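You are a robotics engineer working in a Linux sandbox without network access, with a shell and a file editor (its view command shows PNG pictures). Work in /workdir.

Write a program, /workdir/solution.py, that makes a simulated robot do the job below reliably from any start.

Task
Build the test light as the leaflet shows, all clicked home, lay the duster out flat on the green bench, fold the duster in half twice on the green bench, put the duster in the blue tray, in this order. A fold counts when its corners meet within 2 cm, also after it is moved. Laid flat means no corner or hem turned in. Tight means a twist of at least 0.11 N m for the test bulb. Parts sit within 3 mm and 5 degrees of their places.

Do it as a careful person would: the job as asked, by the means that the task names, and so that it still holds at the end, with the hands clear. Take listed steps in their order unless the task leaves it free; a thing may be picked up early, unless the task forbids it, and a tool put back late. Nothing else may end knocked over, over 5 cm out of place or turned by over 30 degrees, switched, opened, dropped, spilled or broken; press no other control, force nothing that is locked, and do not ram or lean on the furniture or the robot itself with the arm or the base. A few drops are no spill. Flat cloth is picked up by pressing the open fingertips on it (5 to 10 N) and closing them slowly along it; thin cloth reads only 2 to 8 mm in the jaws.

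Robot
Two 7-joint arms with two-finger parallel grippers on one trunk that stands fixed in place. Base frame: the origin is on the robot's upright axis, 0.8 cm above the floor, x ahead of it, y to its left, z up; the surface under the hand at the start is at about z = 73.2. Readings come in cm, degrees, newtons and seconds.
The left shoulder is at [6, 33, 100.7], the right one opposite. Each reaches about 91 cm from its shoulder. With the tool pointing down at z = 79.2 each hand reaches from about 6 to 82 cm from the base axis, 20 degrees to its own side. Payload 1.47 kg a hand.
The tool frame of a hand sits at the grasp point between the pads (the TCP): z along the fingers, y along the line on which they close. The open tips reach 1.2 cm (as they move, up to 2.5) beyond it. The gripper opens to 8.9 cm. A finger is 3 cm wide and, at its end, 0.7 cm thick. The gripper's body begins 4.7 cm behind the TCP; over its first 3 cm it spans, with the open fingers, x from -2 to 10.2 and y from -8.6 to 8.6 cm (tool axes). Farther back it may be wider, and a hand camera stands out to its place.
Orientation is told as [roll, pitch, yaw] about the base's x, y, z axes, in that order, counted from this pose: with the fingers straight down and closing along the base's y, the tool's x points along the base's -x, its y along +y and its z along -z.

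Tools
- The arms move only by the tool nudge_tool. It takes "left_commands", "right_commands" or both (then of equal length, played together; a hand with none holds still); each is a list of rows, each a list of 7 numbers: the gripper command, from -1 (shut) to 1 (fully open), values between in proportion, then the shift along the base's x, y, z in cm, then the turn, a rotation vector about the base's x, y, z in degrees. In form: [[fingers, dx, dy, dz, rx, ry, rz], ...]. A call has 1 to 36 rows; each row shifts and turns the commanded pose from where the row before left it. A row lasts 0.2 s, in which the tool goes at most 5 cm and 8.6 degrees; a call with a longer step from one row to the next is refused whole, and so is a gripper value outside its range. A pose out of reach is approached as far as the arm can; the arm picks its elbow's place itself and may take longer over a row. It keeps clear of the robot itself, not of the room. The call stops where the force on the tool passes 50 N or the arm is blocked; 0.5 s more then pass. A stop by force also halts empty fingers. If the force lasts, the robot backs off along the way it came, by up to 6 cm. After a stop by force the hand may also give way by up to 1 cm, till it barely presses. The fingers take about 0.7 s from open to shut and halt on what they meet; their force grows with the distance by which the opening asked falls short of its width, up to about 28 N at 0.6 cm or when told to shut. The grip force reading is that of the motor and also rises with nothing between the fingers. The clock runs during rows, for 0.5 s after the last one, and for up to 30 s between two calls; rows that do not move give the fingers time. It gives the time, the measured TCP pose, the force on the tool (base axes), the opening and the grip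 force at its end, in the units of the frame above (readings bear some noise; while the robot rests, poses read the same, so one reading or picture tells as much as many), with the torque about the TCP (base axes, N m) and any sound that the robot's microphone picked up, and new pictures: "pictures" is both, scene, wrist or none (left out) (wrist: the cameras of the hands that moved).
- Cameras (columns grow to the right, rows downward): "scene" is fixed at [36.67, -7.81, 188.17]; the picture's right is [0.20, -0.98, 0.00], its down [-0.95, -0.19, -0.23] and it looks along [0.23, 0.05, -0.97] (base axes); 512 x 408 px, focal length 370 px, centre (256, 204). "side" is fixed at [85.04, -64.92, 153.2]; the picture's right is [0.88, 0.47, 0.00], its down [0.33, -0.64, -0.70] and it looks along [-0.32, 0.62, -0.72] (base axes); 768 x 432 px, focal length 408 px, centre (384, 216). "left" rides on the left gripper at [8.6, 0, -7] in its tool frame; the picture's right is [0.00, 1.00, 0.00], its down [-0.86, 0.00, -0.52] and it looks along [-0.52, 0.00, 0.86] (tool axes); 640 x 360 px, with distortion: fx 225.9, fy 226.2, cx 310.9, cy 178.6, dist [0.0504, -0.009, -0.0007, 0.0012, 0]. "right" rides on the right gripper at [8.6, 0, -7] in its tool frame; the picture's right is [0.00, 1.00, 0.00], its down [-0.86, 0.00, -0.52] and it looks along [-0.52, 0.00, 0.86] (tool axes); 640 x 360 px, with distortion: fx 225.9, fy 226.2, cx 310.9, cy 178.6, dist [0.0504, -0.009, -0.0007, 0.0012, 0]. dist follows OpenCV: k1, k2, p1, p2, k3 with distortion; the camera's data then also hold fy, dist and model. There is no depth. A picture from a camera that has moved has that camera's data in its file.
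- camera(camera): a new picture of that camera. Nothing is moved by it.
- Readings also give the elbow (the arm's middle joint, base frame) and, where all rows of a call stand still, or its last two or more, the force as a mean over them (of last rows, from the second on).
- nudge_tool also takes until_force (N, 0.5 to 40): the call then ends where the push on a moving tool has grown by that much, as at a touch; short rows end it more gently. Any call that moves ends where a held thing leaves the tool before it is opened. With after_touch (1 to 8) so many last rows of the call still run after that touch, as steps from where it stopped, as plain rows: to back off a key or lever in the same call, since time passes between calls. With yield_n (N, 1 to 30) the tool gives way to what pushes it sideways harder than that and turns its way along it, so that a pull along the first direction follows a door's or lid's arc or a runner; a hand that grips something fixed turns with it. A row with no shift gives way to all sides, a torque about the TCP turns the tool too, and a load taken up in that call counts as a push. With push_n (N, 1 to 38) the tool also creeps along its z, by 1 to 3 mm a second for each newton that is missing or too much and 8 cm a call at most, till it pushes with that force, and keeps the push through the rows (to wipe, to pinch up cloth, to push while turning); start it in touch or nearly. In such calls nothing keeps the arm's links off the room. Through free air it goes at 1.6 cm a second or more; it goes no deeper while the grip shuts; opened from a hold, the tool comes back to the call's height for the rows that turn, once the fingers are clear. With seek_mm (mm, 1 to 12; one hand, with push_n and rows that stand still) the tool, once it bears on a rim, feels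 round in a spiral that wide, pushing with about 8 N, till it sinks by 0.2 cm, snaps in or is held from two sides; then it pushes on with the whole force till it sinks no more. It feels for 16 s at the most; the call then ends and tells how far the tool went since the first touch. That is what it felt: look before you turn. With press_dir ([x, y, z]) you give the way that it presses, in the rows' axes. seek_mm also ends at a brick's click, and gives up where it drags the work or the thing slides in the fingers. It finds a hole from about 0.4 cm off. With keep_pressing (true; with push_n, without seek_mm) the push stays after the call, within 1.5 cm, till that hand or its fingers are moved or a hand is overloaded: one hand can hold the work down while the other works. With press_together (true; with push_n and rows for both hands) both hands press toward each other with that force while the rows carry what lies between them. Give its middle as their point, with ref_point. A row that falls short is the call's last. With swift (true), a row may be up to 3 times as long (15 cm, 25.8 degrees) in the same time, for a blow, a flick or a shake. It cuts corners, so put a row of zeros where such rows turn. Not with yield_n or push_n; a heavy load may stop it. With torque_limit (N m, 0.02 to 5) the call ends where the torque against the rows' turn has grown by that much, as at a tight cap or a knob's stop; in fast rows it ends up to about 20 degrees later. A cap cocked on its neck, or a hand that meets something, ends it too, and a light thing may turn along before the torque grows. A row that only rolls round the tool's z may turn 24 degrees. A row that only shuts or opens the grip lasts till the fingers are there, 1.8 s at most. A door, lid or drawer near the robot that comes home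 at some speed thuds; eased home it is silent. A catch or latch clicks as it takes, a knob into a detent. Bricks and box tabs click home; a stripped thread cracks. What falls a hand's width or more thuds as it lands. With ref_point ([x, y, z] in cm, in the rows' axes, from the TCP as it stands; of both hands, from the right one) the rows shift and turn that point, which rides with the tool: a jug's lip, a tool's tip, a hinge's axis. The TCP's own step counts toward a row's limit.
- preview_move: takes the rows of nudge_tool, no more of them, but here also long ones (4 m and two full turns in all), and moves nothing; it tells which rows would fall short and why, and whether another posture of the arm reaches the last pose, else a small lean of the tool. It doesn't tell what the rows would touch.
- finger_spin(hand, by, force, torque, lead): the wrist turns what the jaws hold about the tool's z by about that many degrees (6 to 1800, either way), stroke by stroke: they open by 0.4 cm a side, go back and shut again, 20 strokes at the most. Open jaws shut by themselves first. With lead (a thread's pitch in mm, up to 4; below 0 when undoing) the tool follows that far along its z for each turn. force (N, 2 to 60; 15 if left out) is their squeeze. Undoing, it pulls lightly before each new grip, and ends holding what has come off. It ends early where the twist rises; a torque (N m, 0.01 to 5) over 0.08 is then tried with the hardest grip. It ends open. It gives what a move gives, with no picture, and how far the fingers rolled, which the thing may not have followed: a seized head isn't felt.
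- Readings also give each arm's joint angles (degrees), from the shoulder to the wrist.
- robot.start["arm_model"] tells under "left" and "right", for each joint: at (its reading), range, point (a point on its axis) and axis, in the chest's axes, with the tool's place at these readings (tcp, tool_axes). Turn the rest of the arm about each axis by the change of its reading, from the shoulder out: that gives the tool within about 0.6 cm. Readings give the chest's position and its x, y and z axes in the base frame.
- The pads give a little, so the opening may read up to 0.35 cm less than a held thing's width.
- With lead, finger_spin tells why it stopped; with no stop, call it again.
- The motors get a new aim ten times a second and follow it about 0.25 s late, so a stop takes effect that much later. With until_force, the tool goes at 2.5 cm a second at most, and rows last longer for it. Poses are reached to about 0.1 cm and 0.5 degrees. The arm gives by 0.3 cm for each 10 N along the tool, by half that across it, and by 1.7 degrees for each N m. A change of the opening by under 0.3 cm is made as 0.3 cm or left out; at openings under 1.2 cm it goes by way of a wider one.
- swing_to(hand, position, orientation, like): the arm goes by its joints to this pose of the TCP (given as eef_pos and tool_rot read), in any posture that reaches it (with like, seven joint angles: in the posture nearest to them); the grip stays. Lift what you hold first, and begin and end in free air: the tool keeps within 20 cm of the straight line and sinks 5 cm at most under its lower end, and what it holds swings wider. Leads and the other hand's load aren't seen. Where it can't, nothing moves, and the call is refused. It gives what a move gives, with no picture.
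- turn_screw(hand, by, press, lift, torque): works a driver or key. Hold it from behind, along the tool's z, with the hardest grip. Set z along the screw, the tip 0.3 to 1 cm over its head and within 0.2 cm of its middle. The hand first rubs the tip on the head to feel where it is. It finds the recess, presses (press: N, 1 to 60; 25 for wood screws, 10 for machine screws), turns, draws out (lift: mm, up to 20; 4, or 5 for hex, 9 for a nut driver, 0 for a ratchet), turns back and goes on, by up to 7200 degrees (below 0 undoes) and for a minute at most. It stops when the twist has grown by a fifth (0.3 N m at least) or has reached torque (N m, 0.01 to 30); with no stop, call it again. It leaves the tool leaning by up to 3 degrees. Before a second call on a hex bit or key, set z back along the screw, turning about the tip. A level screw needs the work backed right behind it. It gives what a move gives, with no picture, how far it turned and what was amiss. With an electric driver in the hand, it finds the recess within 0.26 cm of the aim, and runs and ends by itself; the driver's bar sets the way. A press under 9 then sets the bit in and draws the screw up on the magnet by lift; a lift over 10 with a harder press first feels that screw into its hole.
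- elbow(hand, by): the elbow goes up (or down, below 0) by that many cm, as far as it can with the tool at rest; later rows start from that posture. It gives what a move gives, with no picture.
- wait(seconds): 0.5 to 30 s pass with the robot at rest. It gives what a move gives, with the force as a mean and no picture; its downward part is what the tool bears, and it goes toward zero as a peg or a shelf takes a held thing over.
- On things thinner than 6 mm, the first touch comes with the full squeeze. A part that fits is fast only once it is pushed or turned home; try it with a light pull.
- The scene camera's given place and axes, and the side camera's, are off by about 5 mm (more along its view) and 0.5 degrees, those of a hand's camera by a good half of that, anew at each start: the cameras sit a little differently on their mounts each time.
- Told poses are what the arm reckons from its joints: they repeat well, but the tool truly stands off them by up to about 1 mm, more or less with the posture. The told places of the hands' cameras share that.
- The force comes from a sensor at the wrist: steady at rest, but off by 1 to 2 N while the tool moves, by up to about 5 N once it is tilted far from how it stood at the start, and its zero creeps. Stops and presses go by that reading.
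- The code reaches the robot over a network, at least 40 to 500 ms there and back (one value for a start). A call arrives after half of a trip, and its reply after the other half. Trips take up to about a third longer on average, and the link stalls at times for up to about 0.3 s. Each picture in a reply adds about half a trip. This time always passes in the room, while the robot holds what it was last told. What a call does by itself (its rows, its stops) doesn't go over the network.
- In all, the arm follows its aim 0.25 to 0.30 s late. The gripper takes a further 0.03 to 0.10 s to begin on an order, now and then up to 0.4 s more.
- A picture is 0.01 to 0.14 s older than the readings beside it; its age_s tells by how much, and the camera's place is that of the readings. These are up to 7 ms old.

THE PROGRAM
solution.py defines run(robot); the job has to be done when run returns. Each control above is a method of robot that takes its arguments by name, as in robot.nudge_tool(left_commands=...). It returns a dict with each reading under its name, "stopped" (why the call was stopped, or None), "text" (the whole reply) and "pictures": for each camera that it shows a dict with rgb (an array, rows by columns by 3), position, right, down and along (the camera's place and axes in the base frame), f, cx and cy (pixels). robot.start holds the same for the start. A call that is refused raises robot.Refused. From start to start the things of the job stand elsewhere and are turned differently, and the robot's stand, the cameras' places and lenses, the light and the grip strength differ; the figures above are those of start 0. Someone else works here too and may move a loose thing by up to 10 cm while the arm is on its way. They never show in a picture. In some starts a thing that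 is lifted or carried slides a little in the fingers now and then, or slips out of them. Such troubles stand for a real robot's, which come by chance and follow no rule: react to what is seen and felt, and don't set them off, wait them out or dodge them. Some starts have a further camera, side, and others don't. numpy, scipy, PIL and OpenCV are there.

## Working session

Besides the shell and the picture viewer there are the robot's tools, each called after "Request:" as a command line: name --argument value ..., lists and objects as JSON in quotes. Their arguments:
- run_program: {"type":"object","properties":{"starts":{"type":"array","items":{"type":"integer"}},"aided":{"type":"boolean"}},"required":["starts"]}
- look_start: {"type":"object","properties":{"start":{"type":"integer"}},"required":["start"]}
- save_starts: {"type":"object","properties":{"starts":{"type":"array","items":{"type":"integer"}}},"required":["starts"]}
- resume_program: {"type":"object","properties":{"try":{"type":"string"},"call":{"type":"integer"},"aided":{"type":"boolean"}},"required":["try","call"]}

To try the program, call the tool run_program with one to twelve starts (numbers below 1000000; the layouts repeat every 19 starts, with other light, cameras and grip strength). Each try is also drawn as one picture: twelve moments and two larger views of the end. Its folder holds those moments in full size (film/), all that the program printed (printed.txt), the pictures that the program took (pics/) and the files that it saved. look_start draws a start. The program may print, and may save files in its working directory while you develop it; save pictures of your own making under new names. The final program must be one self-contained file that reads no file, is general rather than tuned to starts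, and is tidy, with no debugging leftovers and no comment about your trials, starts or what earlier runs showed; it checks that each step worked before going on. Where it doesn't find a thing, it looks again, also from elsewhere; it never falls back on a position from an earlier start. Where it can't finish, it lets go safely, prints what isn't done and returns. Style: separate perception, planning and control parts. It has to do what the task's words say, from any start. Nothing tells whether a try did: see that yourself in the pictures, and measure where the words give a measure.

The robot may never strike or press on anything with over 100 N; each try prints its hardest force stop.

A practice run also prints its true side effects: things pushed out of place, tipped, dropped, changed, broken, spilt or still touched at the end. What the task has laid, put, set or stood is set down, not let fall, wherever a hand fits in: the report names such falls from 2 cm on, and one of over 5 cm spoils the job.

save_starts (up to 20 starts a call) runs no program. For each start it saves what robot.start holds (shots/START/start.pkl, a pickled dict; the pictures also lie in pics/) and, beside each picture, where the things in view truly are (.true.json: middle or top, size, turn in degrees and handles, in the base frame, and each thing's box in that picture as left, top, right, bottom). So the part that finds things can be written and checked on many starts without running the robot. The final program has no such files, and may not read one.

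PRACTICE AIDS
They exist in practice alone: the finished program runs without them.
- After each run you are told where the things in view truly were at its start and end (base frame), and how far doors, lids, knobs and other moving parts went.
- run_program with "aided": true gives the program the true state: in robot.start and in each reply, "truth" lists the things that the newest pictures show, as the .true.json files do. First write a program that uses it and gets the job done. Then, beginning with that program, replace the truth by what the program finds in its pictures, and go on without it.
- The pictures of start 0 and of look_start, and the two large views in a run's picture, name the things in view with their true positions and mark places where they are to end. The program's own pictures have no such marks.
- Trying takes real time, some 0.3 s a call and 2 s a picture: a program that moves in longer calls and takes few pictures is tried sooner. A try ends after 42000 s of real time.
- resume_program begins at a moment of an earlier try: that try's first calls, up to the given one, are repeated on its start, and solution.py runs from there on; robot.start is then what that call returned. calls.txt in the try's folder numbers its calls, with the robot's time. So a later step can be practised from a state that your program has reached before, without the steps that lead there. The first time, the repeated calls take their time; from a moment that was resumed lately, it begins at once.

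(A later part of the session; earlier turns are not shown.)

View /workdir/runs/176_start167/film.png

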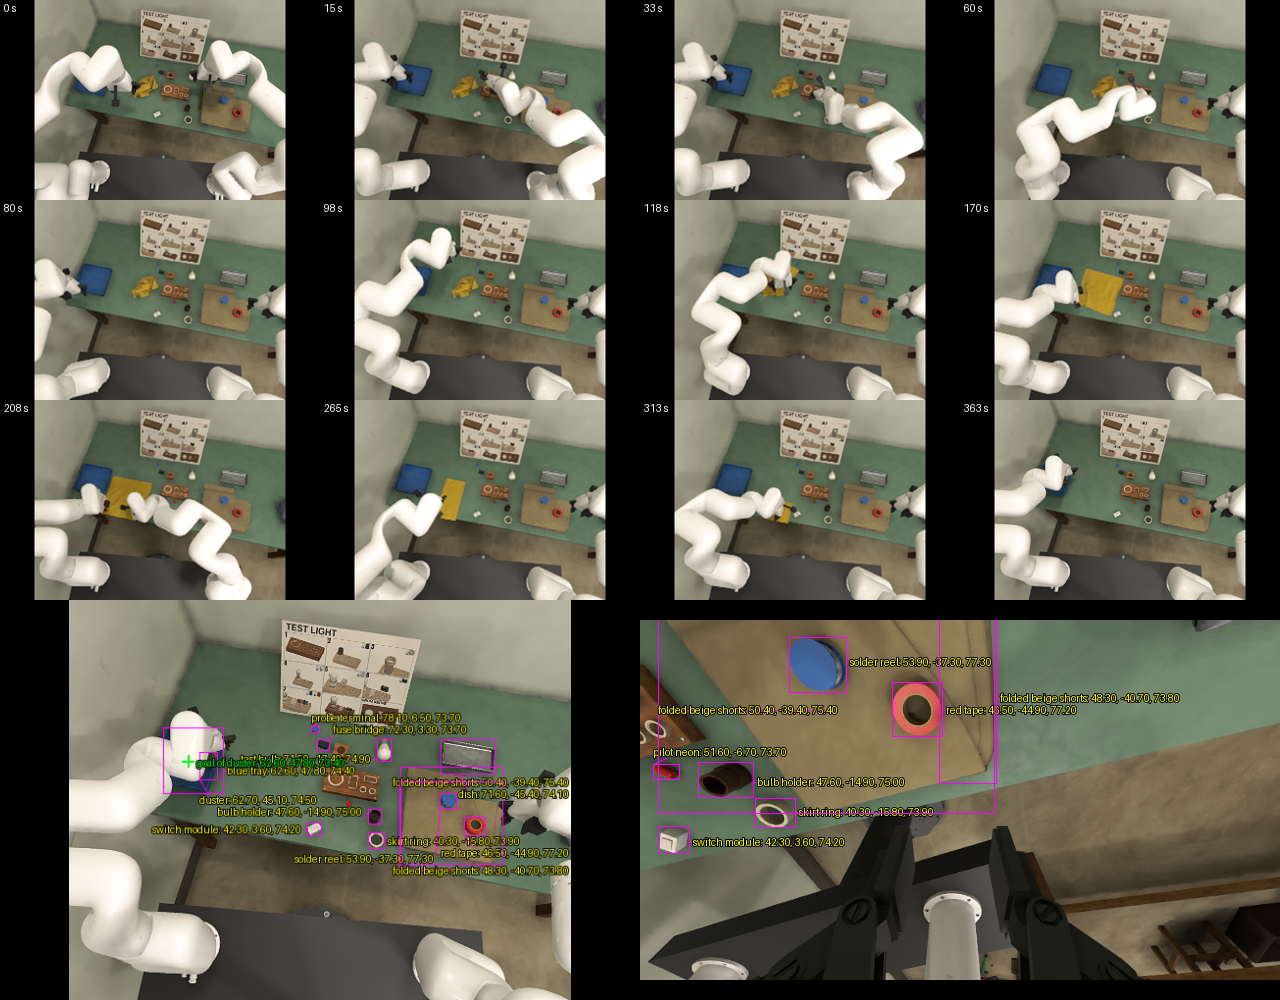

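```bash
cd /workdir && grep -v "^#" runs/176_start167/log.txt | cut -c1-180 | tail -7; grep -v "^#" runs/176_start187/log.txt | cut -c1-160 | tail -16; python - <<'E'
import cv2,glob,numpy as np
ims=[cv2.imread(sorted(glob.glob('runs/176_start%d/top*.png'%k))[i]) for k,i in ((167,-1),(168,-1),(168,0),(187,-1),(187,-2))]
cv2.imwrite('m.png',np.hstack(ims))
E
```

```text
 619 look 167 #171 f2 1.24 v40 1 a0.99 [-17.3  19.9] [13.8 13.3] [13.4 13.8] [[-6.8, -6.9, -6.7, -6.8], [-6.8, -6.5, -6.7, -6.4], [0.4, -0.0, -0.6, 0.6]] oh1.6/1.6
 627   plan l-0:0/25:10>18 w0 c4
 649   scoop #179 l 0.32 y17 z 3.3 3.3 3.1 2.6
 659    elbow #181 l [  64   28  -38  121 -154  -30   92]
 697    #182 SHORT left hand out of reach, approached as far as the arm can: row 26 (row 26: joint 6 at its end (1 is at the shoulder); short by 1.0 cm and 0.0 degrees)
 742    elbow #185 l [  -6   39  -18   86 -157  -47   50]
 752 look 167 #193 f2 0.75 v45 0 a0.63 [-1.8 52.3] [14.  10.9] [ 6.4 10. ] [[-4.0, -4.0, -3.8, -4.0], [-6.0, -6.0, -6.1, -5.5], [0.7, 0.5, 0.5, 0.9]]
 981 look 187 #330 f1 27.17 v52 1 a1.00 [-10.4  34. ] [13.4 13.4] [27.4 27.9] [[5.9, -21.4, -19.4, 6.0], [9.6, 9.1, -18.8, -17.6], [0.1, 0.1, 0.1, 0.2]] oh1.8/-
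1003 look 187 #340 f1 27.17 v53 1 a1.00 [-10.4  34. ] [13.4 13.4] [27.4 28. ] [[5.9, -21.4, -19.4, 6.0], [9.6, 9.1, -18.8, -17.6], [0.1, 0.1, 0.1, 0.2]] oh1.8/-
1025 look 187 #350 f1 27.17 v54 1 a1.00 [-10.3  34. ] [13.2 13.4] [27.5 28. ] [[5.9, -21.4, -19.4, 6.0], [9.7, 9.2, -18.7, -17.5], [0.1, 0.1, 0.1, 0.2]] oh1.8/-
1046 look 187 #360 f1 27.17 v55 1 a1.00 [-10.3  34. ] [13.4 13.4] [27.5 28. ] [[5.9, -21.4, -19.4, 6.1], [9.6, 9.2, -18.7, -17.5], [0.1, 0.1, 0.1, 0.2]] oh1.8/-
1068 look 187 #370 f1 27.17 v56 1 a1.00 [-10.3  34. ] [13.4 13.4] [27.4 28. ] [[5.9, -21.4, -19.4, 6.0], [9.6, 9.1, -18.8, -17.5], [0.1, 0.1, 0.1, 0.2]] oh1.8/-
1090 look 187 #380 f1 27.17 v57 1 a1.00 [-10.3  34. ] [13.5 13.4] [27.5 28. ] [[5.9, -21.4, -19.4, 6.0], [9.6, 9.1, -18.8, -17.5], [0.1, 0.1, 0.1, 0.2]] oh1.8/-
1113 look 187 #390 f1 27.17 v58 1 a1.00 [-10.3  34. ] [13.3 13.4] [27.5 28. ] [[5.9, -21.4, -19.4, 6.0], [9.6, 9.1, -18.8, -17.5], [0.1, 0.1, 0.1, 0.2]] oh1.8/-
1134 look 187 #400 f1 27.17 v59 1 a1.00 [-10.4  34. ] [13.4 13.4] [27.4 27.9] [[5.9, -21.4, -19.4, 6.0], [9.6, 9.1, -18.8, -17.6], [0.1, 0.1, 0.1, 0.2]] oh1.8/-
1158 look 187 #410 f1 27.17 v60 1 a1.00 [-10.4  34. ] [13.4 13.4] [27.4 27.9] [[6.0, -21.4, -19.4, 6.1], [9.5, 9.1, -18.8, -17.6], [0.1, 0.1, 0.1, 0.2]] oh1.8/-
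1180 look 187 #420 f1 27.17 v61 1 a1.00 [-10.5  34. ] [13.4 13.4] [27.4 27.9] [[5.9, -21.4, -19.4, 6.1], [9.5, 9.0, -18.9, -17.7], [0.1, 0.1, 0.1, 0.2]] oh1.9/-
1202 look 187 #430 f1 27.17 v62 1 a1.00 [-10.5  34. ] [13.4 13.4] [27.4 28. ] [[6.0, -21.4, -19.6, 5.9], [9.5, 9.1, -18.8, -17.7], [0.1, 0.1, 0.1, 0.2]] oh1.9/-
1223 look 187 #440 f1 27.17 v63 1 a1.00 [-10.4  34. ] [13.4 13.4] [27.4 27.9] [[6.0, -21.4, -19.6, 5.9], [9.5, 9.2, -18.7, -17.7], [0.1, 0.1, 0.1, 0.2]] oh1.9/-
1246 look 187 #450 f1 27.17 v64 1 a1.00 [-10.5  34. ] [13.5 13.4] [27.4 28. ] [[6.0, -21.4, -19.6, 5.9], [9.5, 9.2, -18.7, -17.7], [0.1, 0.1, 0.1, 0.2]] oh1.9/-
1268 look 187 #460 f1 27.17 v65 1 a1.00 [-10.5  34. ] [13.5 13.4] [27.5 28. ] [[6.0, -21.4, -19.5, 5.9], [9.5, 9.2, -18.7, -17.7], [0.1, 0.1, 0.1, 0.2]] oh1.9/-
1289 look 187 #470 f1 27.17 v66 1 a1.00 [-10.4  34. ] [13.3 13.4] [27.4 28. ] [[6.0, -21.4, -19.5, 5.9], [9.5, 9.2, -18.7, -17.7], [0.1, 0.1, 0.1, 0.2]] oh1.8/-
1304 EXC TimeoutError('watchdog') [('drag', 1716), ('move', 1652), ('move', 1558), ('follow', 1546), ('play', 1528), ('_logged', 2422)]
```

View /workdir/m.png

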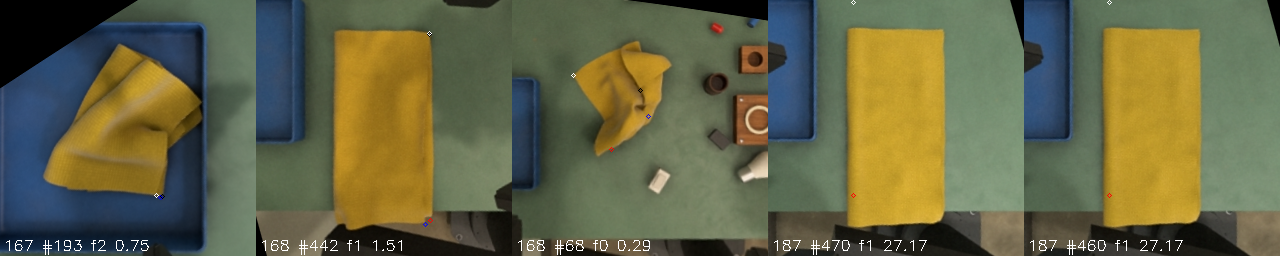

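```bash
cd /workdir && cat dev/st.py; grep -n "#18[0-6]\|# 18[0-6]" runs/176_start167/log.txt | cut -c1-260; sed -n 178,187p runs/176_start167/calls.txt | cut -c1-200
```

```text
import sys; sys.path.insert(0,'dev')
from lib import *
def state(path):
    k=int(path.split('start')[1].split('/')[0]); f='shots/%d/start.pkl'%k
    class R: start=pickle.load(open(f if os.path.exists(f) else 'shots/%d/start.pkl'%(k%19),'rb'))
    c=Workcell(Link(R)); d=pickle.load(open('runs/'+path+'.state','rb'))
    for h,x in zip(c.hands,d['hands']): h.frame,h.mount,h.told_mount,h.is_calibrated,h.asked=x
    S=c.scene=Scene.__new__(Scene); S.low,S.high,S.clutter=d['low'],d['high'],d['clutter']; S.poses={KIT[i]:P for i,P in d['poses'].items()}; S.fitted=[KIT[i] for i in d['fitted']]; S.tray=d['tray']
    return c,S
def ds(c): return '---' if not c else ' '.join('%s%s%d,%d/%d,%d>%d%s'%(s.hand.side[0],'+-'[s.facing<0],s.roll,s.last_roll,s.lean,s.last_lean,round(np.degrees(np.arctan2(p[:2,2]@c.along,-p[2,2]))),'r'*int(abs(abs(np.degrees(np.arcsin(p[:2,2]@heading(bearing(c.along)+90))))-abs(s.last_roll))>5)) for s,p in zip(c.scoops,c.landing[-2]))+' %.0f,%.0f w%.0f c%.0f'%(*c.hem,bearing(c.along),c.cost)
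24: 659    elbow #181 l [  64   28  -38  121 -154  -30   92]
25: 697    #182 SHORT left hand out of reach, approached as far as the arm can: row 26 (row 26: joint 6 at its end (1 is at the shoulder); short by 1.0 cm and 0.0 degrees)
26: 742    elbow #185 l [  -6   39  -18   86 -157  -47   50]
178 332.3 s nudge_tool
179 332.3 s camera
180 333.8 s elbow
181 340.5 s nudge_tool
182 342.1 s nudge_tool
183 348.9 s nudge_tool
184 350.6 s elbow
185 354.9 s swing_to
186 357.9 s swing_to
187 359.3 s nudge_tool
```

```bash
cd /workdir && cat src/60_hand.py
```

```text
# ======================================================================================
# Control
# ======================================================================================


class Link:
    """The connection to the robot; it keeps the newest readings and the sounds of catches."""

    def __init__(self, robot):
        self.robot, self.reading, self.sounds = robot, robot.start, []

    def call(self, name, **arguments):
        try:
            reply = getattr(self.robot, name)(**arguments)
        except self.robot.Refused as refusal:
            raise Refusal(f"{name} was refused: {refusal}") from None
        if "left_eef_pos" in reply:
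            self.reading = reply
        heard = " ".join(line for line in reply["text"].splitlines() if line.startswith("heard"))
        self.sounds += re.findall("snap|pop", heard.replace("click", "snap"))
        return reply


class Team:
    """One hand, or both in step. Stations and rows are lists with an entry for each hand."""

    def __init__(self, *hands):
        self.hands, self.link = hands, hands[0].link

    @property
    def poses(self):
        return np.array([hand.pose for hand in self.hands])

    def play(self, rows, push=0, **options):
        """Plays the rows, pressing down with that push, and tells why they were stopped, if they were."""
        if push:
            options.update(push_n=push, press_dir=[0, 0, -1])
        for first in range(0, len(rows), 36):
            commands = {f"{hand.side}_commands": list(own) for hand, own in zip(self.hands, zip(*rows[first:first + 36]))}
            stop = self.link.call("nudge_tool", **commands, **options)["stopped"]
            for hand in self.hands if stop or push else ():
                hand.commanded = None
                if re.search(f"{hand.side} hand.*(blocked|force on the tool passed)", stop or ""):
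                    hand.setbacks.append(hand.pose)
            if stop:
                return stop
        return ""

    def leg(self, start, end, step, least=1):
        """The stations on the way from one to the next."""
        count = max(len(hand.way(*ends, step, least)) for hand, *ends in zip(self.hands, start, end))
        return list(zip(*(hand.way(*ends, step, count) for hand, *ends in zip(self.hands, start, end))))

    def follow(self, path, openings, **options):
        """Plays a row, with its opening, from each station of the path to the next."""
        for hand, end in zip(self.hands, path[-1]):
            hand.commanded = hand.frame @ end
        return self.play([[hand.row(*ends, opening) for hand, *ends in zip(self.hands, start, end)]
                          for start, end, opening in zip(path, path[1:], openings)], **options)

    def move(self, *stations, opening=None, step=4.5, **options):
        """Sets the opening, then moves straight through the stations. An unasked stop is a mishap.

        The move goes on if a held thing seems to be lost, since that is also felt when the fingertips leave a surface.
        """
        for _ in range(4):
            path = [[hand.aim for hand in self.hands]] * (1 + any(opening not in (None, hand.asked) for hand in self.hands))
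            for station in stations:
                path += self.leg(path[-1], station, step)
            stop = self.follow(path, [opening] * len(path), **options)
            if "left the tool" not in stop:
                break
            misses = length((path - self.poses)[..., :3, 3]).sum(1)
            stations = path[np.argmin(misses[:-1]) + 1:]
        if stop and not ("until_force" in options and "asked" in stop):
            raise Mishap(stop)
        return stop

    def glide(self, stations, openings, step):
        """Moves straight through the stations, while the fingers pass smoothly through an opening for each."""
        path, widths = [[hand.aim for hand in self.hands]], [self.hands[0].asked]
        for station, opening in zip(stations, openings):
            leg = self.leg(path[-1], station, step, max(abs(opening - widths[-1]) / 1.3, 1))
            path, widths = path + leg, widths + list(np.linspace(widths[-1], opening, len(leg) + 1)[1:])
        stop = self.follow(path, widths[1:])
        if stop or length((self.poses - path[-1])[:, :3, 3]).max() > 1:
            raise Mishap(stop or "the arm falls short")

    def slide(self, stations):
        """Comes down to the first station, and slides through the others under a light push."""
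        self.move(stations[0], step=2.5)
        force_error = np.clip(max(hand.read("wrist_force")[2] for hand in self.hands), 0, 5)
        path = [stations[0]] * 6 + [poses for start, end in zip(stations, stations[1:]) for poses in self.leg(start, end, 2)]
        self.follow(path, [None] * len(path), push=4.5 + force_error)

    def fingers(self, *openings, **options):
        """Drives the fingers through the openings, a row each."""
        return self.play([[hand.row(np.eye(4), np.eye(4), opening) for hand in self.hands] for opening in openings], **options)


class Hand:
    """Moves one hand and takes pictures with its camera, all in the work frame."""

    def __init__(self, link, side):
        self.link, self.side = link, side
        self.arm = Arm(link.robot.start, side)
        self.frame = np.eye(4)
        self.asked = FULL_OPENING
        self.told_mount = inverse(self.pose) @ View.told_pose(link.robot.start["pictures"][side])
        self.mount = self.told_mount
        self.commanded, self.is_calibrated, self.setbacks = None, False, []
        self.force_zero = self.torque_zero = np.zeros(3)

    def read(self, name):
        return np.array(self.link.reading[f"{self.side}_{name}"])

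    @property
    def pose(self):
        rotation = Rotation.from_euler("xyz", self.read("tool_rot"), degrees=True).as_matrix() @ TOOL_DOWN
        return inverse(self.frame) @ pose_of(self.read("eef_pos"), rotation)

    @property
    def aim(self):
        """The pose that the next row starts from."""
        if self.commanded is not None and length(self.commanded[:3, 3] - self.read("eef_pos")) < 0.25:
            return inverse(self.frame) @ self.commanded
        return self.pose

    @property
    def opening(self):
        return float(self.read("gripper_width"))

    @property
    def shoulder(self):
        return apply(inverse(self.frame), self.arm.shoulder)

    @property
    def stands(self):
        """Points on this arm's foot, and on the other arm's foot and shoulder."""
        return apply(inverse(self.frame), np.concatenate([STAND + self.arm.shoulder, OTHER_ARM + self.arm.shoulder * (1, -1, 1)]))

    def outward(self, point):
        return bearing(np.asarray(point)[..., :2] - self.shoulder[:2])

    def way(self, start, end, step, least=1):
        """Poses from start to end, turning the wrist the way round that keeps it off its stops."""
        ends = []
        for pose in (start, end):
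            (azimuth, lean), middle = azimuth_and_lean(pose), self.outward(pose[:3, 3])
            ends.append(np.r_[pose[:3, 3], middle + wrap(azimuth - middle), lean])
        change = ends[1] - ends[0]
        count = int(np.ceil(max(least, length(change[:3]) / step, (abs(change[3]) + length(change[4:])) / 8.4)))
        return [pose_of(s[:3], attitude(s[3], s[4:])) for s in np.linspace(*ends, count + 1)[1:]]

    def row(self, start, end, opening=None):
        """One row of a move, in the robot's axes."""
        if opening is not None:
            self.asked = opening
        shift = self.frame[:3, :3] @ (end[:3, 3] - start[:3, 3])
        twist = self.frame[:3, :3] @ turn_vector(end[:3, :3] @ start[:3, :3].T)
        return [float(v) for v in (np.clip(2 * self.asked / FULL_OPENING - 1, -1, 1), *shift, *twist)]

    def move(self, *stations, **options):
        return Team(self).move(*([station] for station in stations), **options)

    def fingers(self, *openings, **options):
        return Team(self).fingers(*openings, **options)

    def nudge(self, shift=(0, 0, 0), twist=(0, 0, 0), count=1, **options):
        """Shifts and turns the commanded pose by so much in all, in `count` rows."""
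        step = pose_of(np.divide(shift, count), turn(np.divide(twist, count)))
        if self.commanded is not None:
            before = inverse(self.frame) @ self.commanded
            self.commanded = self.frame @ pose_of(before[:3, 3] + shift, turn(twist) @ before[:3, :3])
        return Team(self).play([[self.row(np.eye(4), step)]] * count, **options)

    def swing(self, pose, posture):
        """Goes to the pose by the joints."""
        target, self.commanded = self.frame @ pose, None
        angles = Rotation.from_matrix(target[:3, :3] @ TOOL_DOWN).as_euler("xyz", degrees=True)
        reply = self.link.call("swing_to", hand=self.side, position=target[:3, 3].tolist(),
                               orientation=angles.tolist(), like=posture.tolist())
        if reply["stopped"]:
            raise Mishap(reply["stopped"])
        self.commanded = target

    @contextmanager
    def venturing(self, pose, mishaps=Mishap):
        """Notes the pose as a setback if it ends in such a mishap, so that later plans try something else."""
        try:
            yield
        except mishaps:
            self.setbacks.append(pose)
            raise

    def travel(self, space, goal, opening=None, load=None):
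        """Goes to the goal by a way that is clear of the obstacles, and arrives with that opening."""
        with self.venturing(goal, (NoWay, Refusal)):
            try:
                self.follow(space, space.route(self, goal, opening or self.opening, load, direct=True), load)
            except (NoWay, Refusal):
                self.raise_elbow(drift=45)
                self.follow(space, space.route(self, goal, opening or self.opening, load, direct=False), load)
        if not np.allclose(self.aim, goal) or opening not in (None, self.asked):
            self.move(goal, opening=opening, step=2.5)

    def follow(self, space, stops, load):
        """Goes up to the first stop and swings on to the others, or goes there straight if the swing is refused."""
        if not np.allclose(stops[0][0], self.aim):
            self.move(stops[0][0], step=3)
        for pose, posture in stops[1:]:
            try:
                self.swing(pose, posture)
            except Refusal:
                straight = self.arm.follow(self.read("joint angles"), self.frame @ np.array(self.way(self.aim, pose, 2)))
                if not space.passable(self, straight, self.opening, 1.2, load):
                    raise
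                self.move(pose)
                if length((self.pose - pose)[:3, 3]) > 1:
                    raise

    def drag(self, space, poses, opening):
        """Comes down on cloth from the first pose, slides it through the next ones under a light push, and goes up to the last."""
        if poses is None:
            raise Mishap("there is no room to drag it")
        self.travel(space, poses[0], opening)
        Team(self).slide(poses[1:-1, None])
        self.move(raised(self.pose, 2), poses[-1], step=3)

    def raise_elbow(self, drift=15):
        """Brings the arm back to its usual posture if it has drifted from it by that angle."""
        if abs(self.read("joint angles")[2]) > drift:
            self.link.call("elbow", hand=self.side, by=20)

    def rest(self):
        """Lets the arm settle in free air, and takes the force felt there as zero."""
        self.link.call("wait", seconds=0.5)
        self.force_zero, self.torque_zero = self.read("wrist_force"), self.read("ft_torque")

    @property
    def force(self):
        return (self.read("wrist_force") - self.force_zero) @ self.frame[:3, :3]

    @property
    def twist(self):
        """The torque that resists a clockwise turn."""
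        return (self.read("ft_torque") - self.torque_zero)[2]

    def touch(self, pose, beyond, doubt=np.inf, force=3.0, step=0.2):
        """Goes down slowly to the pose and a little beyond, and tells how far above the pose something was touched.

        The force reading wavers in motion, so a touch more than `doubt` above the pose counts only if it repeats.
        """
        before = np.inf
        while True:
            self.move(raised(pose, -beyond), step=step, until_force=force)
            height = self.pose[2, 3] - pose[2, 3]
            if height < doubt or height > before - 0.1:
                return height
            before = height

    def bear(self, force, until=lambda: False):
        """Pushes straight down with that force, in steps that allow for the arm's give."""
        for _ in range(12):
            felt = self.force
            if until() or abs(force - felt[2]) < 2 and length(felt[:2]) < 2.5:
                return
            arm = self.pose[:3, 3] - self.shoulder
            give = (length(arm[:2]) * UP - arm[2] * unit(arm * [1, 1, 0])) * length(arm[:2]) / ARM_STIFFNESS
            change = np.clip(force - felt[2], -18, 9 if felt[2] < 16 else 4)
            self.nudge(at_height(felt / 30, 0) - give * change, count=3)

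    def let_go(self):
        """Sets down whatever the hand may hold, opens it a little and lifts it clear."""
        if self.asked == 0 and self.opening > 0.12:
            with suppress(Mishap):
                self.rest()
                self.touch(raised(self.pose, -self.pose[2, 3]), 0, doubt=0, step=0.5)
            self.fingers(*[self.opening + 1.3] * 2)
        if self.pose[2, 3] < 13:
            with suppress(Mishap):
                self.move(raised(self.pose, 3), step=1)

    def camera_model(self):
        """The hand's camera in the tool frame, with the fingers open."""
        return View(self.link.robot.start["pictures"][self.side], self.mount, np.eye(4), FULL_OPENING)

    def view(self):
        picture = self.link.call("camera", camera=self.side)["pictures"][self.side]
        tool = inverse(self.frame) @ View.told_pose(picture) @ inverse(self.told_mount)
        return View(picture, tool @ self.mount, tool, self.opening)
```

```bash
cd /workdir && cat src/40_arm.py src/45_space.py
```

```text
# ======================================================================================
# Planning
# ======================================================================================


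class Arm:
    """Kinematics of one arm in the base frame, for many postures at once."""

    def __init__(self, start, side):
        model, chest = start["arm_model"][side], np.array(start["chest position"])
        self.zero = np.array(model["at"])
        self.low, self.high = np.array(model["range"]).T
        self.points, self.axes = np.array(model["point"]) + chest, unit(model["axis"])
        self.tool = pose_of(np.array(model["tcp"]) + chest, turn(turn_vector(np.array(model["tool_axes"]).T)))
        self.shoulder = self.points[0]

    def chain(self, joints):
        """Tool poses, joint places and joint axes for postures of shape (n, 7)."""
        motion = np.broadcast_to(np.eye(4), (len(joints), 4, 4))
        places, axes = [], []
        for point, axis, angle in zip(self.points, self.axes, (joints - self.zero).T):
            places.append(motion[:, :3, :3] @ point + motion[:, :3, 3])
            axes.append(motion[:, :3, :3] @ axis)
            rotation = turn(angle[:, None] * axis)
            motion = motion @ pose_of(point - rotation @ point, rotation)
        return motion @ self.tool, np.stack(places, 1), np.stack(axes, 1)

    def refine(self, joints, poses, rounds, ease=np.ones(7)):
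        """Moves the postures toward the tool poses, and tells which get there with room to spare."""
        for _ in range(rounds):
            tool, places, axes = self.chain(joints)
            twist = np.radians(turn_vector(poses[:, :3, :3] @ np.swapaxes(tool[:, :3, :3], 1, 2)))
            error = np.concatenate([(poses[:, :3, 3] - tool[:, :3, 3]) / 30, twist], 1)
            rates = np.concatenate([np.cross(axes, tool[:, None, :3, 3] - places) / 30, axes], 2) * ease[:, None]
            normal = rates @ np.swapaxes(rates, 1, 2) + 1e-3 * np.eye(7)
            step = ease * np.degrees(np.linalg.solve(normal, rates @ error[..., None])[..., 0])
            joints = joints + step * np.minimum(1, 20 / (np.abs(step).max(1, keepdims=True) + 1e-9))
        inside = np.all((joints > self.low + 3) & (joints < self.high - 3), 1)
        return joints, inside & (length(error) < 2e-3) & (joints[:, 3] > 24)

    def solve(self, poses):
        """Elbow-up postures for tool poses (n, 4, 4), and which of them are reached."""
        joints = np.tile([0.0, 15, 0, 105, 0, 60, 0], (len(poses), 1))
        wrist = poses[:, :3, 3] - 24 * poses[:, :3, 2]
        joints[:, 0] = bearing(wrist - self.shoulder) * np.sign(self.axes[0, 2])
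        tool, _, axes = self.chain(joints)
        roll = np.swapaxes(tool[:, :3, :3], 1, 2) @ poses[:, :3, :3]
        sense = np.sign(np.sum(axes[:, 6] * tool[:, :3, 2], 1))
        joints[:, 6] = sense * np.degrees(np.arctan2(roll[:, 1, 0] - roll[:, 0, 1], roll[:, 0, 0] + roll[:, 1, 1]))
        return self.refine(joints, poses, 16, np.array([1, 1, 0.5, 1, 1, 1, 1]))

    def follow(self, joints, poses):
        """The postures that the arm passes from `joints` along the poses, or None if it can't follow them."""
        postures = [np.array([joints], float)]
        for pose in poses:
            posture, reached = self.refine(postures[-1], pose[None], 4)
            if not reached[0]:
                return None
            postures.append(posture)
        return np.concatenate(postures)


def swing_cost(stops):
    """A low swing between two stops is quick, but one that twists the forearm may stray and is better made high up."""
    heights, twists = np.transpose([(pose[2, 3], posture[4]) for pose, posture in stops])
    return heights.sum() + 3 * np.maximum(19 - heights, 0).sum() * (np.ptp(twists) > 45)


class Space:
    """The obstacles on the bench and the wall beside it, and ways for a hand among them."""

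    def __init__(self, points, wall):
        self.points, self.wall, self.floor, self.straight_wrist_cost = points.astype(np.float32), wall, 0, 0
        self.tree = cKDTree(points)

    def clearance(self, poses, opening, load=None):
        """Distance of the gripper and its load (points in the tool frame) from the obstacles, up to 3 cm."""
        boxes = gripper_boxes(opening).astype(np.float32)
        middles, halves = boxes.mean(1)[:, None], np.diff(boxes, axis=1) / 2
        bulk = np.concatenate([box(*corners) * [1, side, 1] for corners in boxes[2:] for side in (1, -1)])
        gaps = []
        for pose in poses:
            outline = apply(pose, bulk)
            gap = min(3.0, 3 * (outline[:, 2].min() - self.floor), self.wall - 1 - outline[:, 1].max())
            local = (self.points - pose[:3, 3].astype(np.float32)) @ pose[:3, :3].astype(np.float32)
            local[:, 1] = np.abs(local[:, 1])
            local = local[(local[:, 2] < 5.5) & (local[:, 1] < 11.5) & (np.abs(local[:, 0] - 3) < 12)]
            beyond = np.abs(local - middles) - halves
            gap = (length(np.maximum(beyond, 0)) + np.minimum(beyond.max(-1), 0)).min(initial=gap)
            if load is not None:
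                carried = apply(pose, load)
                gap = min(gap, carried[:, 2].min(), self.tree.query(carried, distance_upper_bound=3)[0].min())
            gaps.append(gap)
        return np.array(gaps)

    def elbow_room(self, hand, joints):
        """How far the arm's middle joints keep from the wall."""
        return self.wall - apply(inverse(hand.frame), hand.arm.chain(joints)[1][:, 2:6])[..., 1].max(1)

    def strain(self, hand, poses):
        """A cost for holding each pose: it grows near the arm's limits and its setbacks, and is infinite beyond them.

        To get through a straight wrist, an arm throws its elbow out to the side that the fingers point away from.
        """
        poses = np.asarray(poses)
        joints, reached = hand.arm.solve(hand.frame @ poses)
        spare = np.minimum(joints - hand.arm.low, hand.arm.high - joints)
        spare[:, 3] = np.minimum(joints[:, 3] - 33, 183 - joints[:, 3])
        room = self.elbow_room(hand, joints)
        cost = np.sum(np.maximum(30 - spare, 0) ** 2, 1) / 300 + 8 * (room < 12.5) * (13.5 - room)
        leftward = np.sum(heading(hand.outward(poses[:, :3, 3]) + 90) * poses[:, :2, 2], 1)
        is_wall_in_reach = (leftward < 0.02) & (self.wall - hand.shoulder[1] < 45)
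        cost += self.straight_wrist_cost * (joints[:, 5] < 4) * np.where(is_wall_in_reach, 8, 1)
        grief = sum(np.exp(-length(poses[:, :3, 3] - setback[:3, 3]) ** 2 / 30 - 4 * np.sum((poses - setback)[:, :3, :3] ** 2, (1, 2)))
                    for setback in hand.setbacks)
        return np.where(reached & (spare[:, 3] > 5) & (room > 11) & (grief < 1.5), cost + 4 * grief, np.inf)

    def cheapest(self, options, costs, opening, margin, roomy, lowest):
        """Index and cost of the cheapest option (a list of poses) that is clear of everything; a narrow gap costs more."""
        choice = None
        for index in np.argsort(costs):
            if costs[index] < lowest:
                gap = self.clearance(options[index], opening).min()
                cost = costs[index] + 3 * max(roomy - gap, 0)
                if gap >= margin and cost < lowest:
                    choice, lowest = index, cost
        return choice, lowest

    def best(self, hand, options, costs, opening, margin, roomy=1.0, lowest=np.inf):
        """Index and cost of the cheapest option that the hand reaches clear of everything."""
        options, costs = np.asarray(options), np.asarray(costs, float)
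        order, choice = np.argsort(costs), None
        for first in range(0, len(order), 40):
            batch = order[first:first + 40]
            batch = batch[costs[batch] < lowest]
            if not len(batch):
                break
            strains = self.strain(hand, options[batch].reshape(-1, 4, 4)).reshape(len(batch), -1).max(1)
            index, lowest = self.cheapest(options[batch], costs[batch] + strains, opening, margin, roomy, lowest)
            choice = choice if index is None else batch[index]
        return choice, lowest

    def passable(self, hand, postures, opening, margin, load=None):
        """Whether the hand keeps clear of the obstacles, and the elbow of the wall, in all the postures."""
        if postures is None:
            return False
        room, poses = self.elbow_room(hand, postures), inverse(hand.frame) @ hand.arm.chain(postures)[0]
        return room.min() > min(12, room[0] - 0.3) and self.clearance(poses, opening, load).min() >= margin

    def ways_up(self, hand, pose, joints, opening, load):
        """Poses in free air that the hand gets to from `pose` in a straight line, each with its usual posture."""
        margin = min(1.0, self.clearance([pose], opening, load)[0] - 0.25)
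        inward, ways = at_height(-heading(hand.outward(pose[:3, 3])), 0), []
        slants = [0 * inward, 0.3 * inward, -0.3 * inward, (0, -0.4, 0), 0.8 * inward]
        for rise in [0] + [level - pose[2, 3] for level in (9, 12, 15, 19, 23, 28) if level > pose[2, 3] + 1]:
            tops = np.array([shifted(pose, rise * (UP + slant)) for slant in slants])
            for top in tops[self.clearance(tops, opening, load) > 2]:
                postures = hand.arm.follow(joints, hand.frame @ np.array(hand.way(pose, top, 1.5)) if rise else ())
                if self.passable(hand, postures, opening, margin, load):
                    ways.append((top, postures[-1]))
                    break
        return ways

    def can_swing(self, hand, start, end, load):
        """Whether the way by the joints is clear between two stops, each a pose with its posture."""
        count = int(np.abs(start[1] - end[1]).max() / 7 + length((start[0] - end[0])[:3, 3]) / 3) + 2
        return self.passable(hand, np.linspace(start[1], end[1], count), hand.opening, 2, load)

    def detours(self, hand, goal):
        """Stops in the free air nearer to the shoulder, halfway round to the goal."""
        outwards = np.array([hand.outward(pose[:3, 3]) for pose in (hand.aim, goal)])
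        roll = wrap([azimuth_and_lean(pose)[0] for pose in (hand.aim, goal)] - outwards).mean()
        poses = np.array([pose_of(at_height(hand.shoulder[:2] + heading(outward) * reach, 22), attitude(outward + roll))
                          for reach in (48, 40) for outward in (outwards.mean(), *outwards)])
        return [(pose, posture) for pose, posture, reached in zip(poses, *hand.arm.solve(hand.frame @ poses)) if reached]

    def route(self, hand, goal, opening, load, direct):
        """The stops of the easiest clear way to the goal: straight up to the first, swings to the others, and down."""
        usual, final = hand.arm.solve(hand.frame @ np.array([hand.aim, goal]))[0]
        ups = (self.ways_up(hand, hand.aim, hand.read("joint angles"), hand.opening, load)
               or self.ways_up(hand, hand.aim, usual, hand.opening, load))
        downs = self.ways_up(hand, goal, final, opening, load)
        for stops in sorted(itertools.product(ups, downs), key=swing_cost):
            if direct and self.can_swing(hand, *stops, load):
                return stops
        for detour in self.detours(hand, goal):
            up, down = (next((end for end in ends if self.can_swing(hand, end, detour, load)), None) for ends in (ups, downs))
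            if up and down:
                return up, detour, down
        raise NoWay("there is no clear way for the hand")

    def parking(self, hand):
        """A pose in which the hand is out of the other one's way."""
        poses = np.array([pose_of(at_height(hand.shoulder[:2] + heading(angle) * reach, 25), attitude(angle))
                          for angle in range(-45, 46, 5) for reach in (38, 45)])
        costs = np.abs(poses[:, 1, 3] - (50 if hand.side == "left" else -42)) / 5 + np.maximum(poses[:, 0, 3] + 12, 0) / 8
        choice, _ = self.best(hand, poses[:, None], costs, FULL_OPENING, 2.5)
        if choice is None:
            raise Mishap("there is no room to park the hand")
        return poses[choice]

    def hides(self, eyes, target):
        """Whether an obstacle stands between each eye and the target."""
        lines = target + unit(eyes - target)[:, None] * np.arange(1.5, 14, 0.5)[:, None]
        return self.tree.query(lines, distance_upper_bound=1)[0].min(1) < 0.9

    def viewpoint(self, hand, points, distance, direction=UP, roll=None):
        """A tool pose from which the camera sees the points, from about that distance and direction."""
        target = np.mean(points, 0)
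        outward, camera = hand.outward(target), hand.camera_model()
        unhidden = cv2.erode(camera.unhidden, np.ones((15, 15), np.uint8))
        sights = unit([(x, y, 1) for x in (0, -0.4, 0.4) for y in (-0.2, -0.42, 0.03)]) @ hand.mount[:3, :3].T
        present = wrap(azimuth_and_lean(hand.aim)[0] - outward)
        poses, costs = [], []
        for azimuth in range(-140, 141, 20):
            side, away = heading(outward + azimuth), heading(outward)
            turning = abs(azimuth - present) / 150 if roll is None else abs(azimuth - roll) / 25
            for lean, sight, far in itertools.product((0 * side, 18 * side, 35 * side, -15 * side, 20 * away, 38 * away),
                                                      sights, (1, 1.25)):
                rotation = attitude(outward + azimuth, lean)
                ray = rotation @ sight
                poses.append(pose_of(target - ray * distance * far - rotation @ hand.mount[:3, 3], rotation))
                costs.append(turning + length(lean) / 70 + 12 * length(ray + unit(direction)) ** 2 + 5 * (far - 1)
                             + abs(sight[1]))
        poses, costs = np.array(poses), np.array(costs)
        seen = camera.sample(unhidden, (np.asarray(points) - poses[:, None, :3, 3]) @ poses[:, :3, :3]).mean(1)
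        costs += 3 * self.hides((poses @ hand.mount)[:, :3, 3], target) + 40 * (1 - seen)
        costs[poses[:, 2, 3] < 6] = np.inf
        choice, _ = self.best(hand, poses[:, None], costs, FULL_OPENING, 1.5)
        if choice is None:
            raise Mishap("the hand's camera can't be brought there")
        return poses[choice]
```

```bash
cd /workdir && for d in runs/176_* runs/175_*; do echo $d $(grep " plan l" $d/log.txt | tail -1 | cut -c5-) $(grep " elbow" $d/log.txt | tail -1| cut -c5-) $(grep " look" $d/log.txt | tail -1 | cut -d' ' -f9- | cut -c1-130); done; ls runs/176_start167/pics | grep -c side; grep -n "STOW_ASIDE\|^TRAY\|TRAY_" src/00_head.py src/10_models.py
cat > /tmp/a.py <<'E'
import sys; sys.path.insert(0,'dev')
from st import *
c,S=state('176_start168/c442')
for rm in (0,1):
    if rm: S.poses={}
    P=FoldPlanner(S,c.hands); size=27.5
    print([h.shoulder.round() for h in c.hands], S.tray[:2,3])
    for y in range(12,40,2):
        place=np.array([P.edge-THICK_OVERHANG-.15+size/2,y]); r=P.room(place,(size,13.75))
        print(y,round(r,1),r>.7 and ds(P.second_fold(place+np.outer((-size/2,size/2),BACK))))
E
python /tmp/a.py
```

```text
runs/176_start167 plan l-0:0/25:10>18 w0 c4 elbow #185 l [ -6 39 -18 86 -157 -47 50] 0 a0.63 [-1.8 52.3] [14. 10.9] [ 6.4 10. ] [[-4.0, -4.0, -3.8, -4.0], [-6.0, -6.0, -6.1, -5.5], [0.7, 0.5, 0.5, 0.9]]
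runs/176_start168 plan l+-17:0/20:-12>18r r+0:0/20:10>30 w0 c25 elbow #241 l [-69 -22 39 169 14 41 57] a0.98 [-10.6 34. ] [11.4 13.2] [27. 28.1] [[-6.6, -5.9, -6.4, -6.4], [13.0, 13.6, -13.2, -13.3], [-1.6, -0.4, 0.6, -0.2]] oh1.6/
runs/176_start176 plan l-0:0/25:10>18 w-0 c9 elbow #198 l [ 52 -21 -16 176 -36 19 -24] 1 a0.97 [-1.4 54.6] [13.6 13.5] [13.3 13.3] [[-7.1, -6.6, -7.0, -6.8], [-6.3, -6.9, -6.7, -6.7], [0.5, 0.6, 0.6, 0.4]]
runs/176_start177 plan l-0:0/25:10>18r w-0 c6 elbow #164 l [ 38 -17 -19 172 -33 17 -38] 1 a0.98 [-1.6 55.4] [13.8 13.4] [13.2 13.3] [[-6.7, -6.8, -6.6, -6.8], [-6.7, -6.5, -6.9, -5.8], [1.0, 1.0, 0.5, 1.1]]
runs/176_start178 plan l-0:0/25:10>18r w-0 c5 1 a0.99 [-1.4 55.3] [14. 13.4] [13.4 13.2] [[-6.6, -7.3, -7.1, -6.8], [-7.1, -5.7, -6.3, -6.0], [0.5, 0.5, 0.4, 1.0]]
runs/176_start179 plan l-0:0/25:10>18r w0 c8 elbow #164 l [-22 -16 19 172 13 24 76] 1 a0.98 [-1.5 53.7] [13.5 13.4] [13.2 13.5] [[-6.6, -6.8, -6.9, -6.4], [-6.3, -6.7, -6.5, -6.4], [1.1, 1.0, 0.9, 0.8]]
runs/176_start180 plan l-10:0/25:10>18 w-0 c6 1 a0.97 [-1.7 54.5] [13.7 13.4] [13.1 13.4] [[-6.7, -5.8, -6.9, -6.3], [-6.5, -5.6, -6.8, -6.2], [1.6, 1.0, 0.4, 1.5]]
runs/176_start181 plan l-0:0/25:10>18 w-0 c4 elbow #144 l [ 55 -1 -27 158 -16 14 -56] 1 a0.98 [-1.2 54.6] [13.8 13.3] [13. 13.4] [[-7.1, -7.2, -7.1, -7.0], [-6.7, -6.3, -6.6, -6.3], [0.7, 0.6, 0.5, 0.9]]
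runs/176_start182 plan l-0:0/25:10>18 w0 c5 1 a0.95 [-1.6 55.7] [13.1 13.6] [12.9 13.3] [[-6.9, -6.9, -6.7, -6.4], [6.8, 6.7, 6.4, 6.1], [0.5, 0.6, 0.8, 1.0]]
runs/176_start183 plan l-0:0/25:10>18r w-0 c6 elbow #142 r [ 68 5 -16 151 -18 17 148] 1 a0.96 [-1.5 55.3] [13.8 13.4] [12.8 13.6] [[-7.3, -7.1, -7.3, -6.4], [-6.8, -6.9, -6.6, -6.9], [0.5, 0.6, 0.7, 0.4]]
runs/176_start185 plan l-0:0/25:10>18r w0 c5 1 a0.99 [-1.3 53.4] [13.7 13.3] [13.3 13.8] [[-7.0, -6.8, -6.9, -5.8], [-6.4, -6.9, -6.2, -6.8], [0.5, 0.5, 0.6, 0.4]]
runs/176_start187 plan l+-17:0/17:-12>18r r+10:10/25:10>30 w0 c24 a1.00 [-10.4 34. ] [13.3 13.4] [27.4 28. ] [[6.0, -21.4, -19.5, 5.9], [9.5, 9.2, -18.7, -17.7], [0.1, 0.1, 0.1, 0.2]] oh1.8/-3.0
runs/175_start163 plan l-0:0/25:10>18 w-0 c4 1 a0.98 [-1.5 54.2] [13.8 13.4] [13.2 13.3] [[-6.7, -6.9, -6.7, -7.0], [-7.1, -6.5, -6.6, -5.3], [0.4, 0.5, 0.6, 0.8]]
2
src/10_models.py:19:STOW_ASIDE = 3.0  # How far from the middle of its hem the folded duster is held.
src/10_models.py:24:TRAY_SIDE, TRAY_HEIGHT, TRAY_FLOOR = 20.0, 2.8, 0.4
src/10_models.py:148:TRAY = slab(TRAY_SIDE, TRAY_SIDE, 0, TRAY_HEIGHT)
src/10_models.py:149:TRAY_SKIN = skin(fence(TRAY_SIDE - 1, TRAY_SIDE - 1, 0.5, 0, TRAY_HEIGHT), 0.6)
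[array([-39.,  32.,  26.]), array([-53., -33.,  27.])] [-2.55 54.19]
12 0.1 False
14 0.2 False
16 0.2 False
18 0.2 False
20 0.2 False
22 0.2 False
24 0.2 False
26 0.2 False
28 0.2 False
30 0.2 False
32 0.9 ---
34 2.9 ---
36 1.1 ---
38 0.2 False
[array([-39.,  32.,  26.]), array([-53., -33.,  27.])] [-2.55 54.19]
12 0.1 False
14 0.2 False
16 0.2 False
18 0.2 False
20 0.2 False
22 0.2 False
24 0.2 False
26 0.2 False
28 0.2 False
30 0.2 False
32 0.9 ---
34 2.9 ---
36 1.1 ---
38 0.2 False
```

```bash
cd /workdir && sed -n 166,173p runs/176_start167/calls.txt; sed -n 80,140p dev/trace.py | cut -c1-260; cat > dev/v.py <<'E'
QUIT[0]=False; RESUME={167:'176_start167/c171'}
def pick_up(self, duster, carry):
    hand = self.cell.use(carry.scoops[0].hand)
    hand.travel(self.scene.space(), carry.taking[0, 0], FULL_OPENING)
    self.check_unmoved(hand, duster)
    self.take_hem(Team(hand), carry)
    for st in carry.way:
        Team(hand).move(st, step=1.8); sideshot(hand); log(hand.pose[:3,3].round(1), hand.read('joint angles').round())
    for st in carry.landing[:3]:
        Team(hand).move(st, step=1.4); sideshot(hand)
    raise Done
Folder.pick_up=pick_up
SH=[]
def sideshot(h):
    p=h.link.robot.camera(camera='side')['pictures']['side']; v=View(p,inverse(h.frame)@View.told_pose(p))
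    SH.append(cv2.resize(cv2.getRectSubPix(v.rgb[...,::-1].copy(),(110,110),tuple(v.project(h.pose[:3,3]-[0,0,7]))),(220,220),interpolation=cv2.INTER_CUBIC))
    cv2.imwrite('side.png',np.vstack([np.hstack((SH+[SH[0]*0]*10)[i:i+5]) for i in (0,5)]))
E
./build.sh dev/trace.py dev/x1.py dev/v.py
```

```text
166 314.3 s nudge_tool
167 316.6 s swing_to
168 317.8 s nudge_tool
169 318.9 s wait
170 319.0 s camera
171 321.6 s swing_to
172 322.6 s wait
173 322.7 s camera
after_static(Folder,'find_hem',hemlog)
def glided(t,x,P,W,step):
    h=t.hands[0]; C=corners(h.frame); p=apply(h.pose,[0,0,2.45])
    if step<1 and len(W)>4: log('  scoop #%d'%_N[0],h.side[0],*[k.opening for k in t.hands],'y%.0f'%p[1],'z',*np.sort(C[:,2])[::-1].round(1)[:(C[:,2]>1).sum()]); cv2.imwrite('shot%03d_scoop.png'%_N[0],cv2.resize(h.view().rgb[60:360,110:510,::-1],(267,200),inte
after(Team,'glide',glided)
def ds(c): return ' '.join('%s%s%d:%d/%d:%d>%d%s'%(s.hand.side[0],'+-'[s.facing<0],s.roll,s.last_roll,s.lean,s.last_lean,round(np.degrees(np.arctan2(p[:2,2]@c.along,-p[2,2]))),'r'*int(abs(abs(np.degrees(np.arcsin(p[:2,2]@heading(bearing(c.along)+90))))-abs(s.l
_th=Folder.take_hem
def th(f,t,c): log('  plan',ds(c)); _th(f,t,c)
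Folder.take_hem=th
after(Link,'call',lambda L,r,n,**k:n=='nudge_tool' and 'short' in r['text'] and log('   #%d'%_N[0],'SHORT',extra(r)[:300]))
after(Link,'call',lambda L,r,n,**k:n=='elbow' and log('   elbow #%d'%_N[0],k['hand'][0],np.array(r[k['hand']+'_joint angles']).round().astype(int)))
```

Request:
resume_program --try "176_start167" --call 170 --aided true

```text
start 167: the program ran to its end; ended at 353 s after 35 calls; force stops 0; side effects: wl duster is still touched; picture: runs/177_start167/film.png
truly, at the start (base frame, cm): skirt ring middle [40.3, -15.8, 73.9], turned 154.0 degrees; bulb holder middle [47.6, -14.9, 75.0], turned 41.0 degrees; test bulb middle [71.5, -17.4, 74.9], turned -80.0 degrees; switch module middle [42.3, 3.6, 74.2], turned 33.0 degrees; fuse bridge middle [72.3, 3.3, 73.7], turned 74.0 degrees; pilot neon middle [53.0, -0.2, 73.7], turned -151.0 degrees; probe terminal middle [78.1, 6.5, 73.7], turned 135.0 degrees; duster middle [60.0, 13.0, 75.1], its own corners [[52.0, 18.4, 73.1], [55.0, 9.6, 73.1], [57.7, 8.0, 77.9], [62.5, 18.9, 73.1]], 23% lying open; green bench top [68.7, -27.0, 73.0], turned -97.0 degrees; blue tray top [62.6, 47.8, 73.4], turned -97.0 degrees; solder reel middle [53.9, -37.3, 77.3], turned -97.0 degrees; folded beige shorts middle [50.4, -39.4, 75.4], turned -96.0 degrees; folded beige shorts middle [48.3, -40.7, 73.8], turned -98.0 degrees; red tape middle [46.5, -44.9, 77.2], turned -97.0 degrees; dish middle [71.6, -45.4, 74.1], turned -97.0 degrees; leaflet middle [91.9, -2.4, 86.3], turned -96.0 degrees
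truly, at the end (base frame, cm): skirt ring middle [40.3, -15.8, 73.9], turned 154.0 degrees; bulb holder middle [47.6, -14.9, 75.0], turned 41.0 degrees; test bulb middle [71.5, -17.4, 74.9], turned -80.0 degrees; switch module middle [42.3, 3.6, 74.2], turned 33.0 degrees; fuse bridge middle [72.3, 3.3, 73.7], turned 74.0 degrees; pilot neon middle [51.6, -6.7, 73.7], turned 122.0 degrees; probe terminal middle [78.1, 6.5, 73.7], turned 135.0 degrees; duster middle [63.4, 45.5, 74.9], its own corners [[58.6, 41.7, 76.8], [58.5, 42.5, 77.1], [58.0, 42.0, 76.3], [58.3, 42.7, 77.8]], 18% lying open; green bench top [68.7, -27.0, 73.0], turned -97.0 degrees; blue tray top [62.6, 47.8, 73.4], turned -97.0 degrees; blue tray middle [62.6, 47.8, 74.4], turned -97.0 degrees; red tape middle [46.5, -44.9, 77.2], turned -97.0 degrees; folded beige shorts middle [50.4, -39.4, 75.4], turned -96.0 degrees; solder reel middle [53.9, -37.3, 77.3], turned -97.0 degrees; folded beige shorts middle [48.3, -40.7, 73.8], turned -98.0 degrees; dish middle [71.6, -45.4, 74.1], turned -97.0 degrees
```

```bash
cd /workdir && grep -v "^#" runs/177_start167/log.txt | cut -c1-160
```

```text
 406 look 167 #3 f2 1.75 v1 1 a1.04 [-17.8  19.6] [14.  13.9] [13.7 13.8] [[-6.3, -6.8, -6.2, -7.2], [-6.8, -6.1, -6.8, -6.0], [0.2, -0.3, -1.0, 0.2]] oh2.4/2.3
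 414   plan l-0:0/25:10>18 w0 c4
 430   scoop #11 l 0.32 y17 z 3.5 2.7 2.5 2.0
 439    elbow #13 l [  60   26  -32  122 -160  -28   97]
 450 [-19.7  16.8   7.4] [  55.   33.  -33.  107. -156.  -48.   91.]
 459 [-15.8  16.5  12.5] [  53.   35.  -35.   94. -157.  -58.   92.]
 467 [-11.2  16.4  19.4] [  48.   41.  -37.   74. -156.  -74.   92.]
 482    #17 SHORT left hand out of reach, approached as far as the arm can: row 14 (row 14: the arm is stretched; short by 0.7 cm and 0.0 degrees)
 483 [ 0.8 37.5 19.7] [   9.   65.  -38.   26. -144.  -88.   76.]
 488    #18 SHORT left hand out of reach, approached as far as the arm can: row 1 (row 1: joint 6 at its end (1 is at the shoulder); short by 1.0 cm and 0.0 deg
 489 [ 1.  38.3 19.5] [   8.   70.  -60.   19. -123.  -93.   74.]
 495    #19 SHORT left hand out of reach, approached as far as the arm can: row 3 (row 3: joint 6 at its end (1 is at the shoulder); short by 1.7 cm and 0.0 deg
 496 [ 1.6 41.3 18.2] [   9.   70.  -66.   27. -117.  -90.   67.]
```

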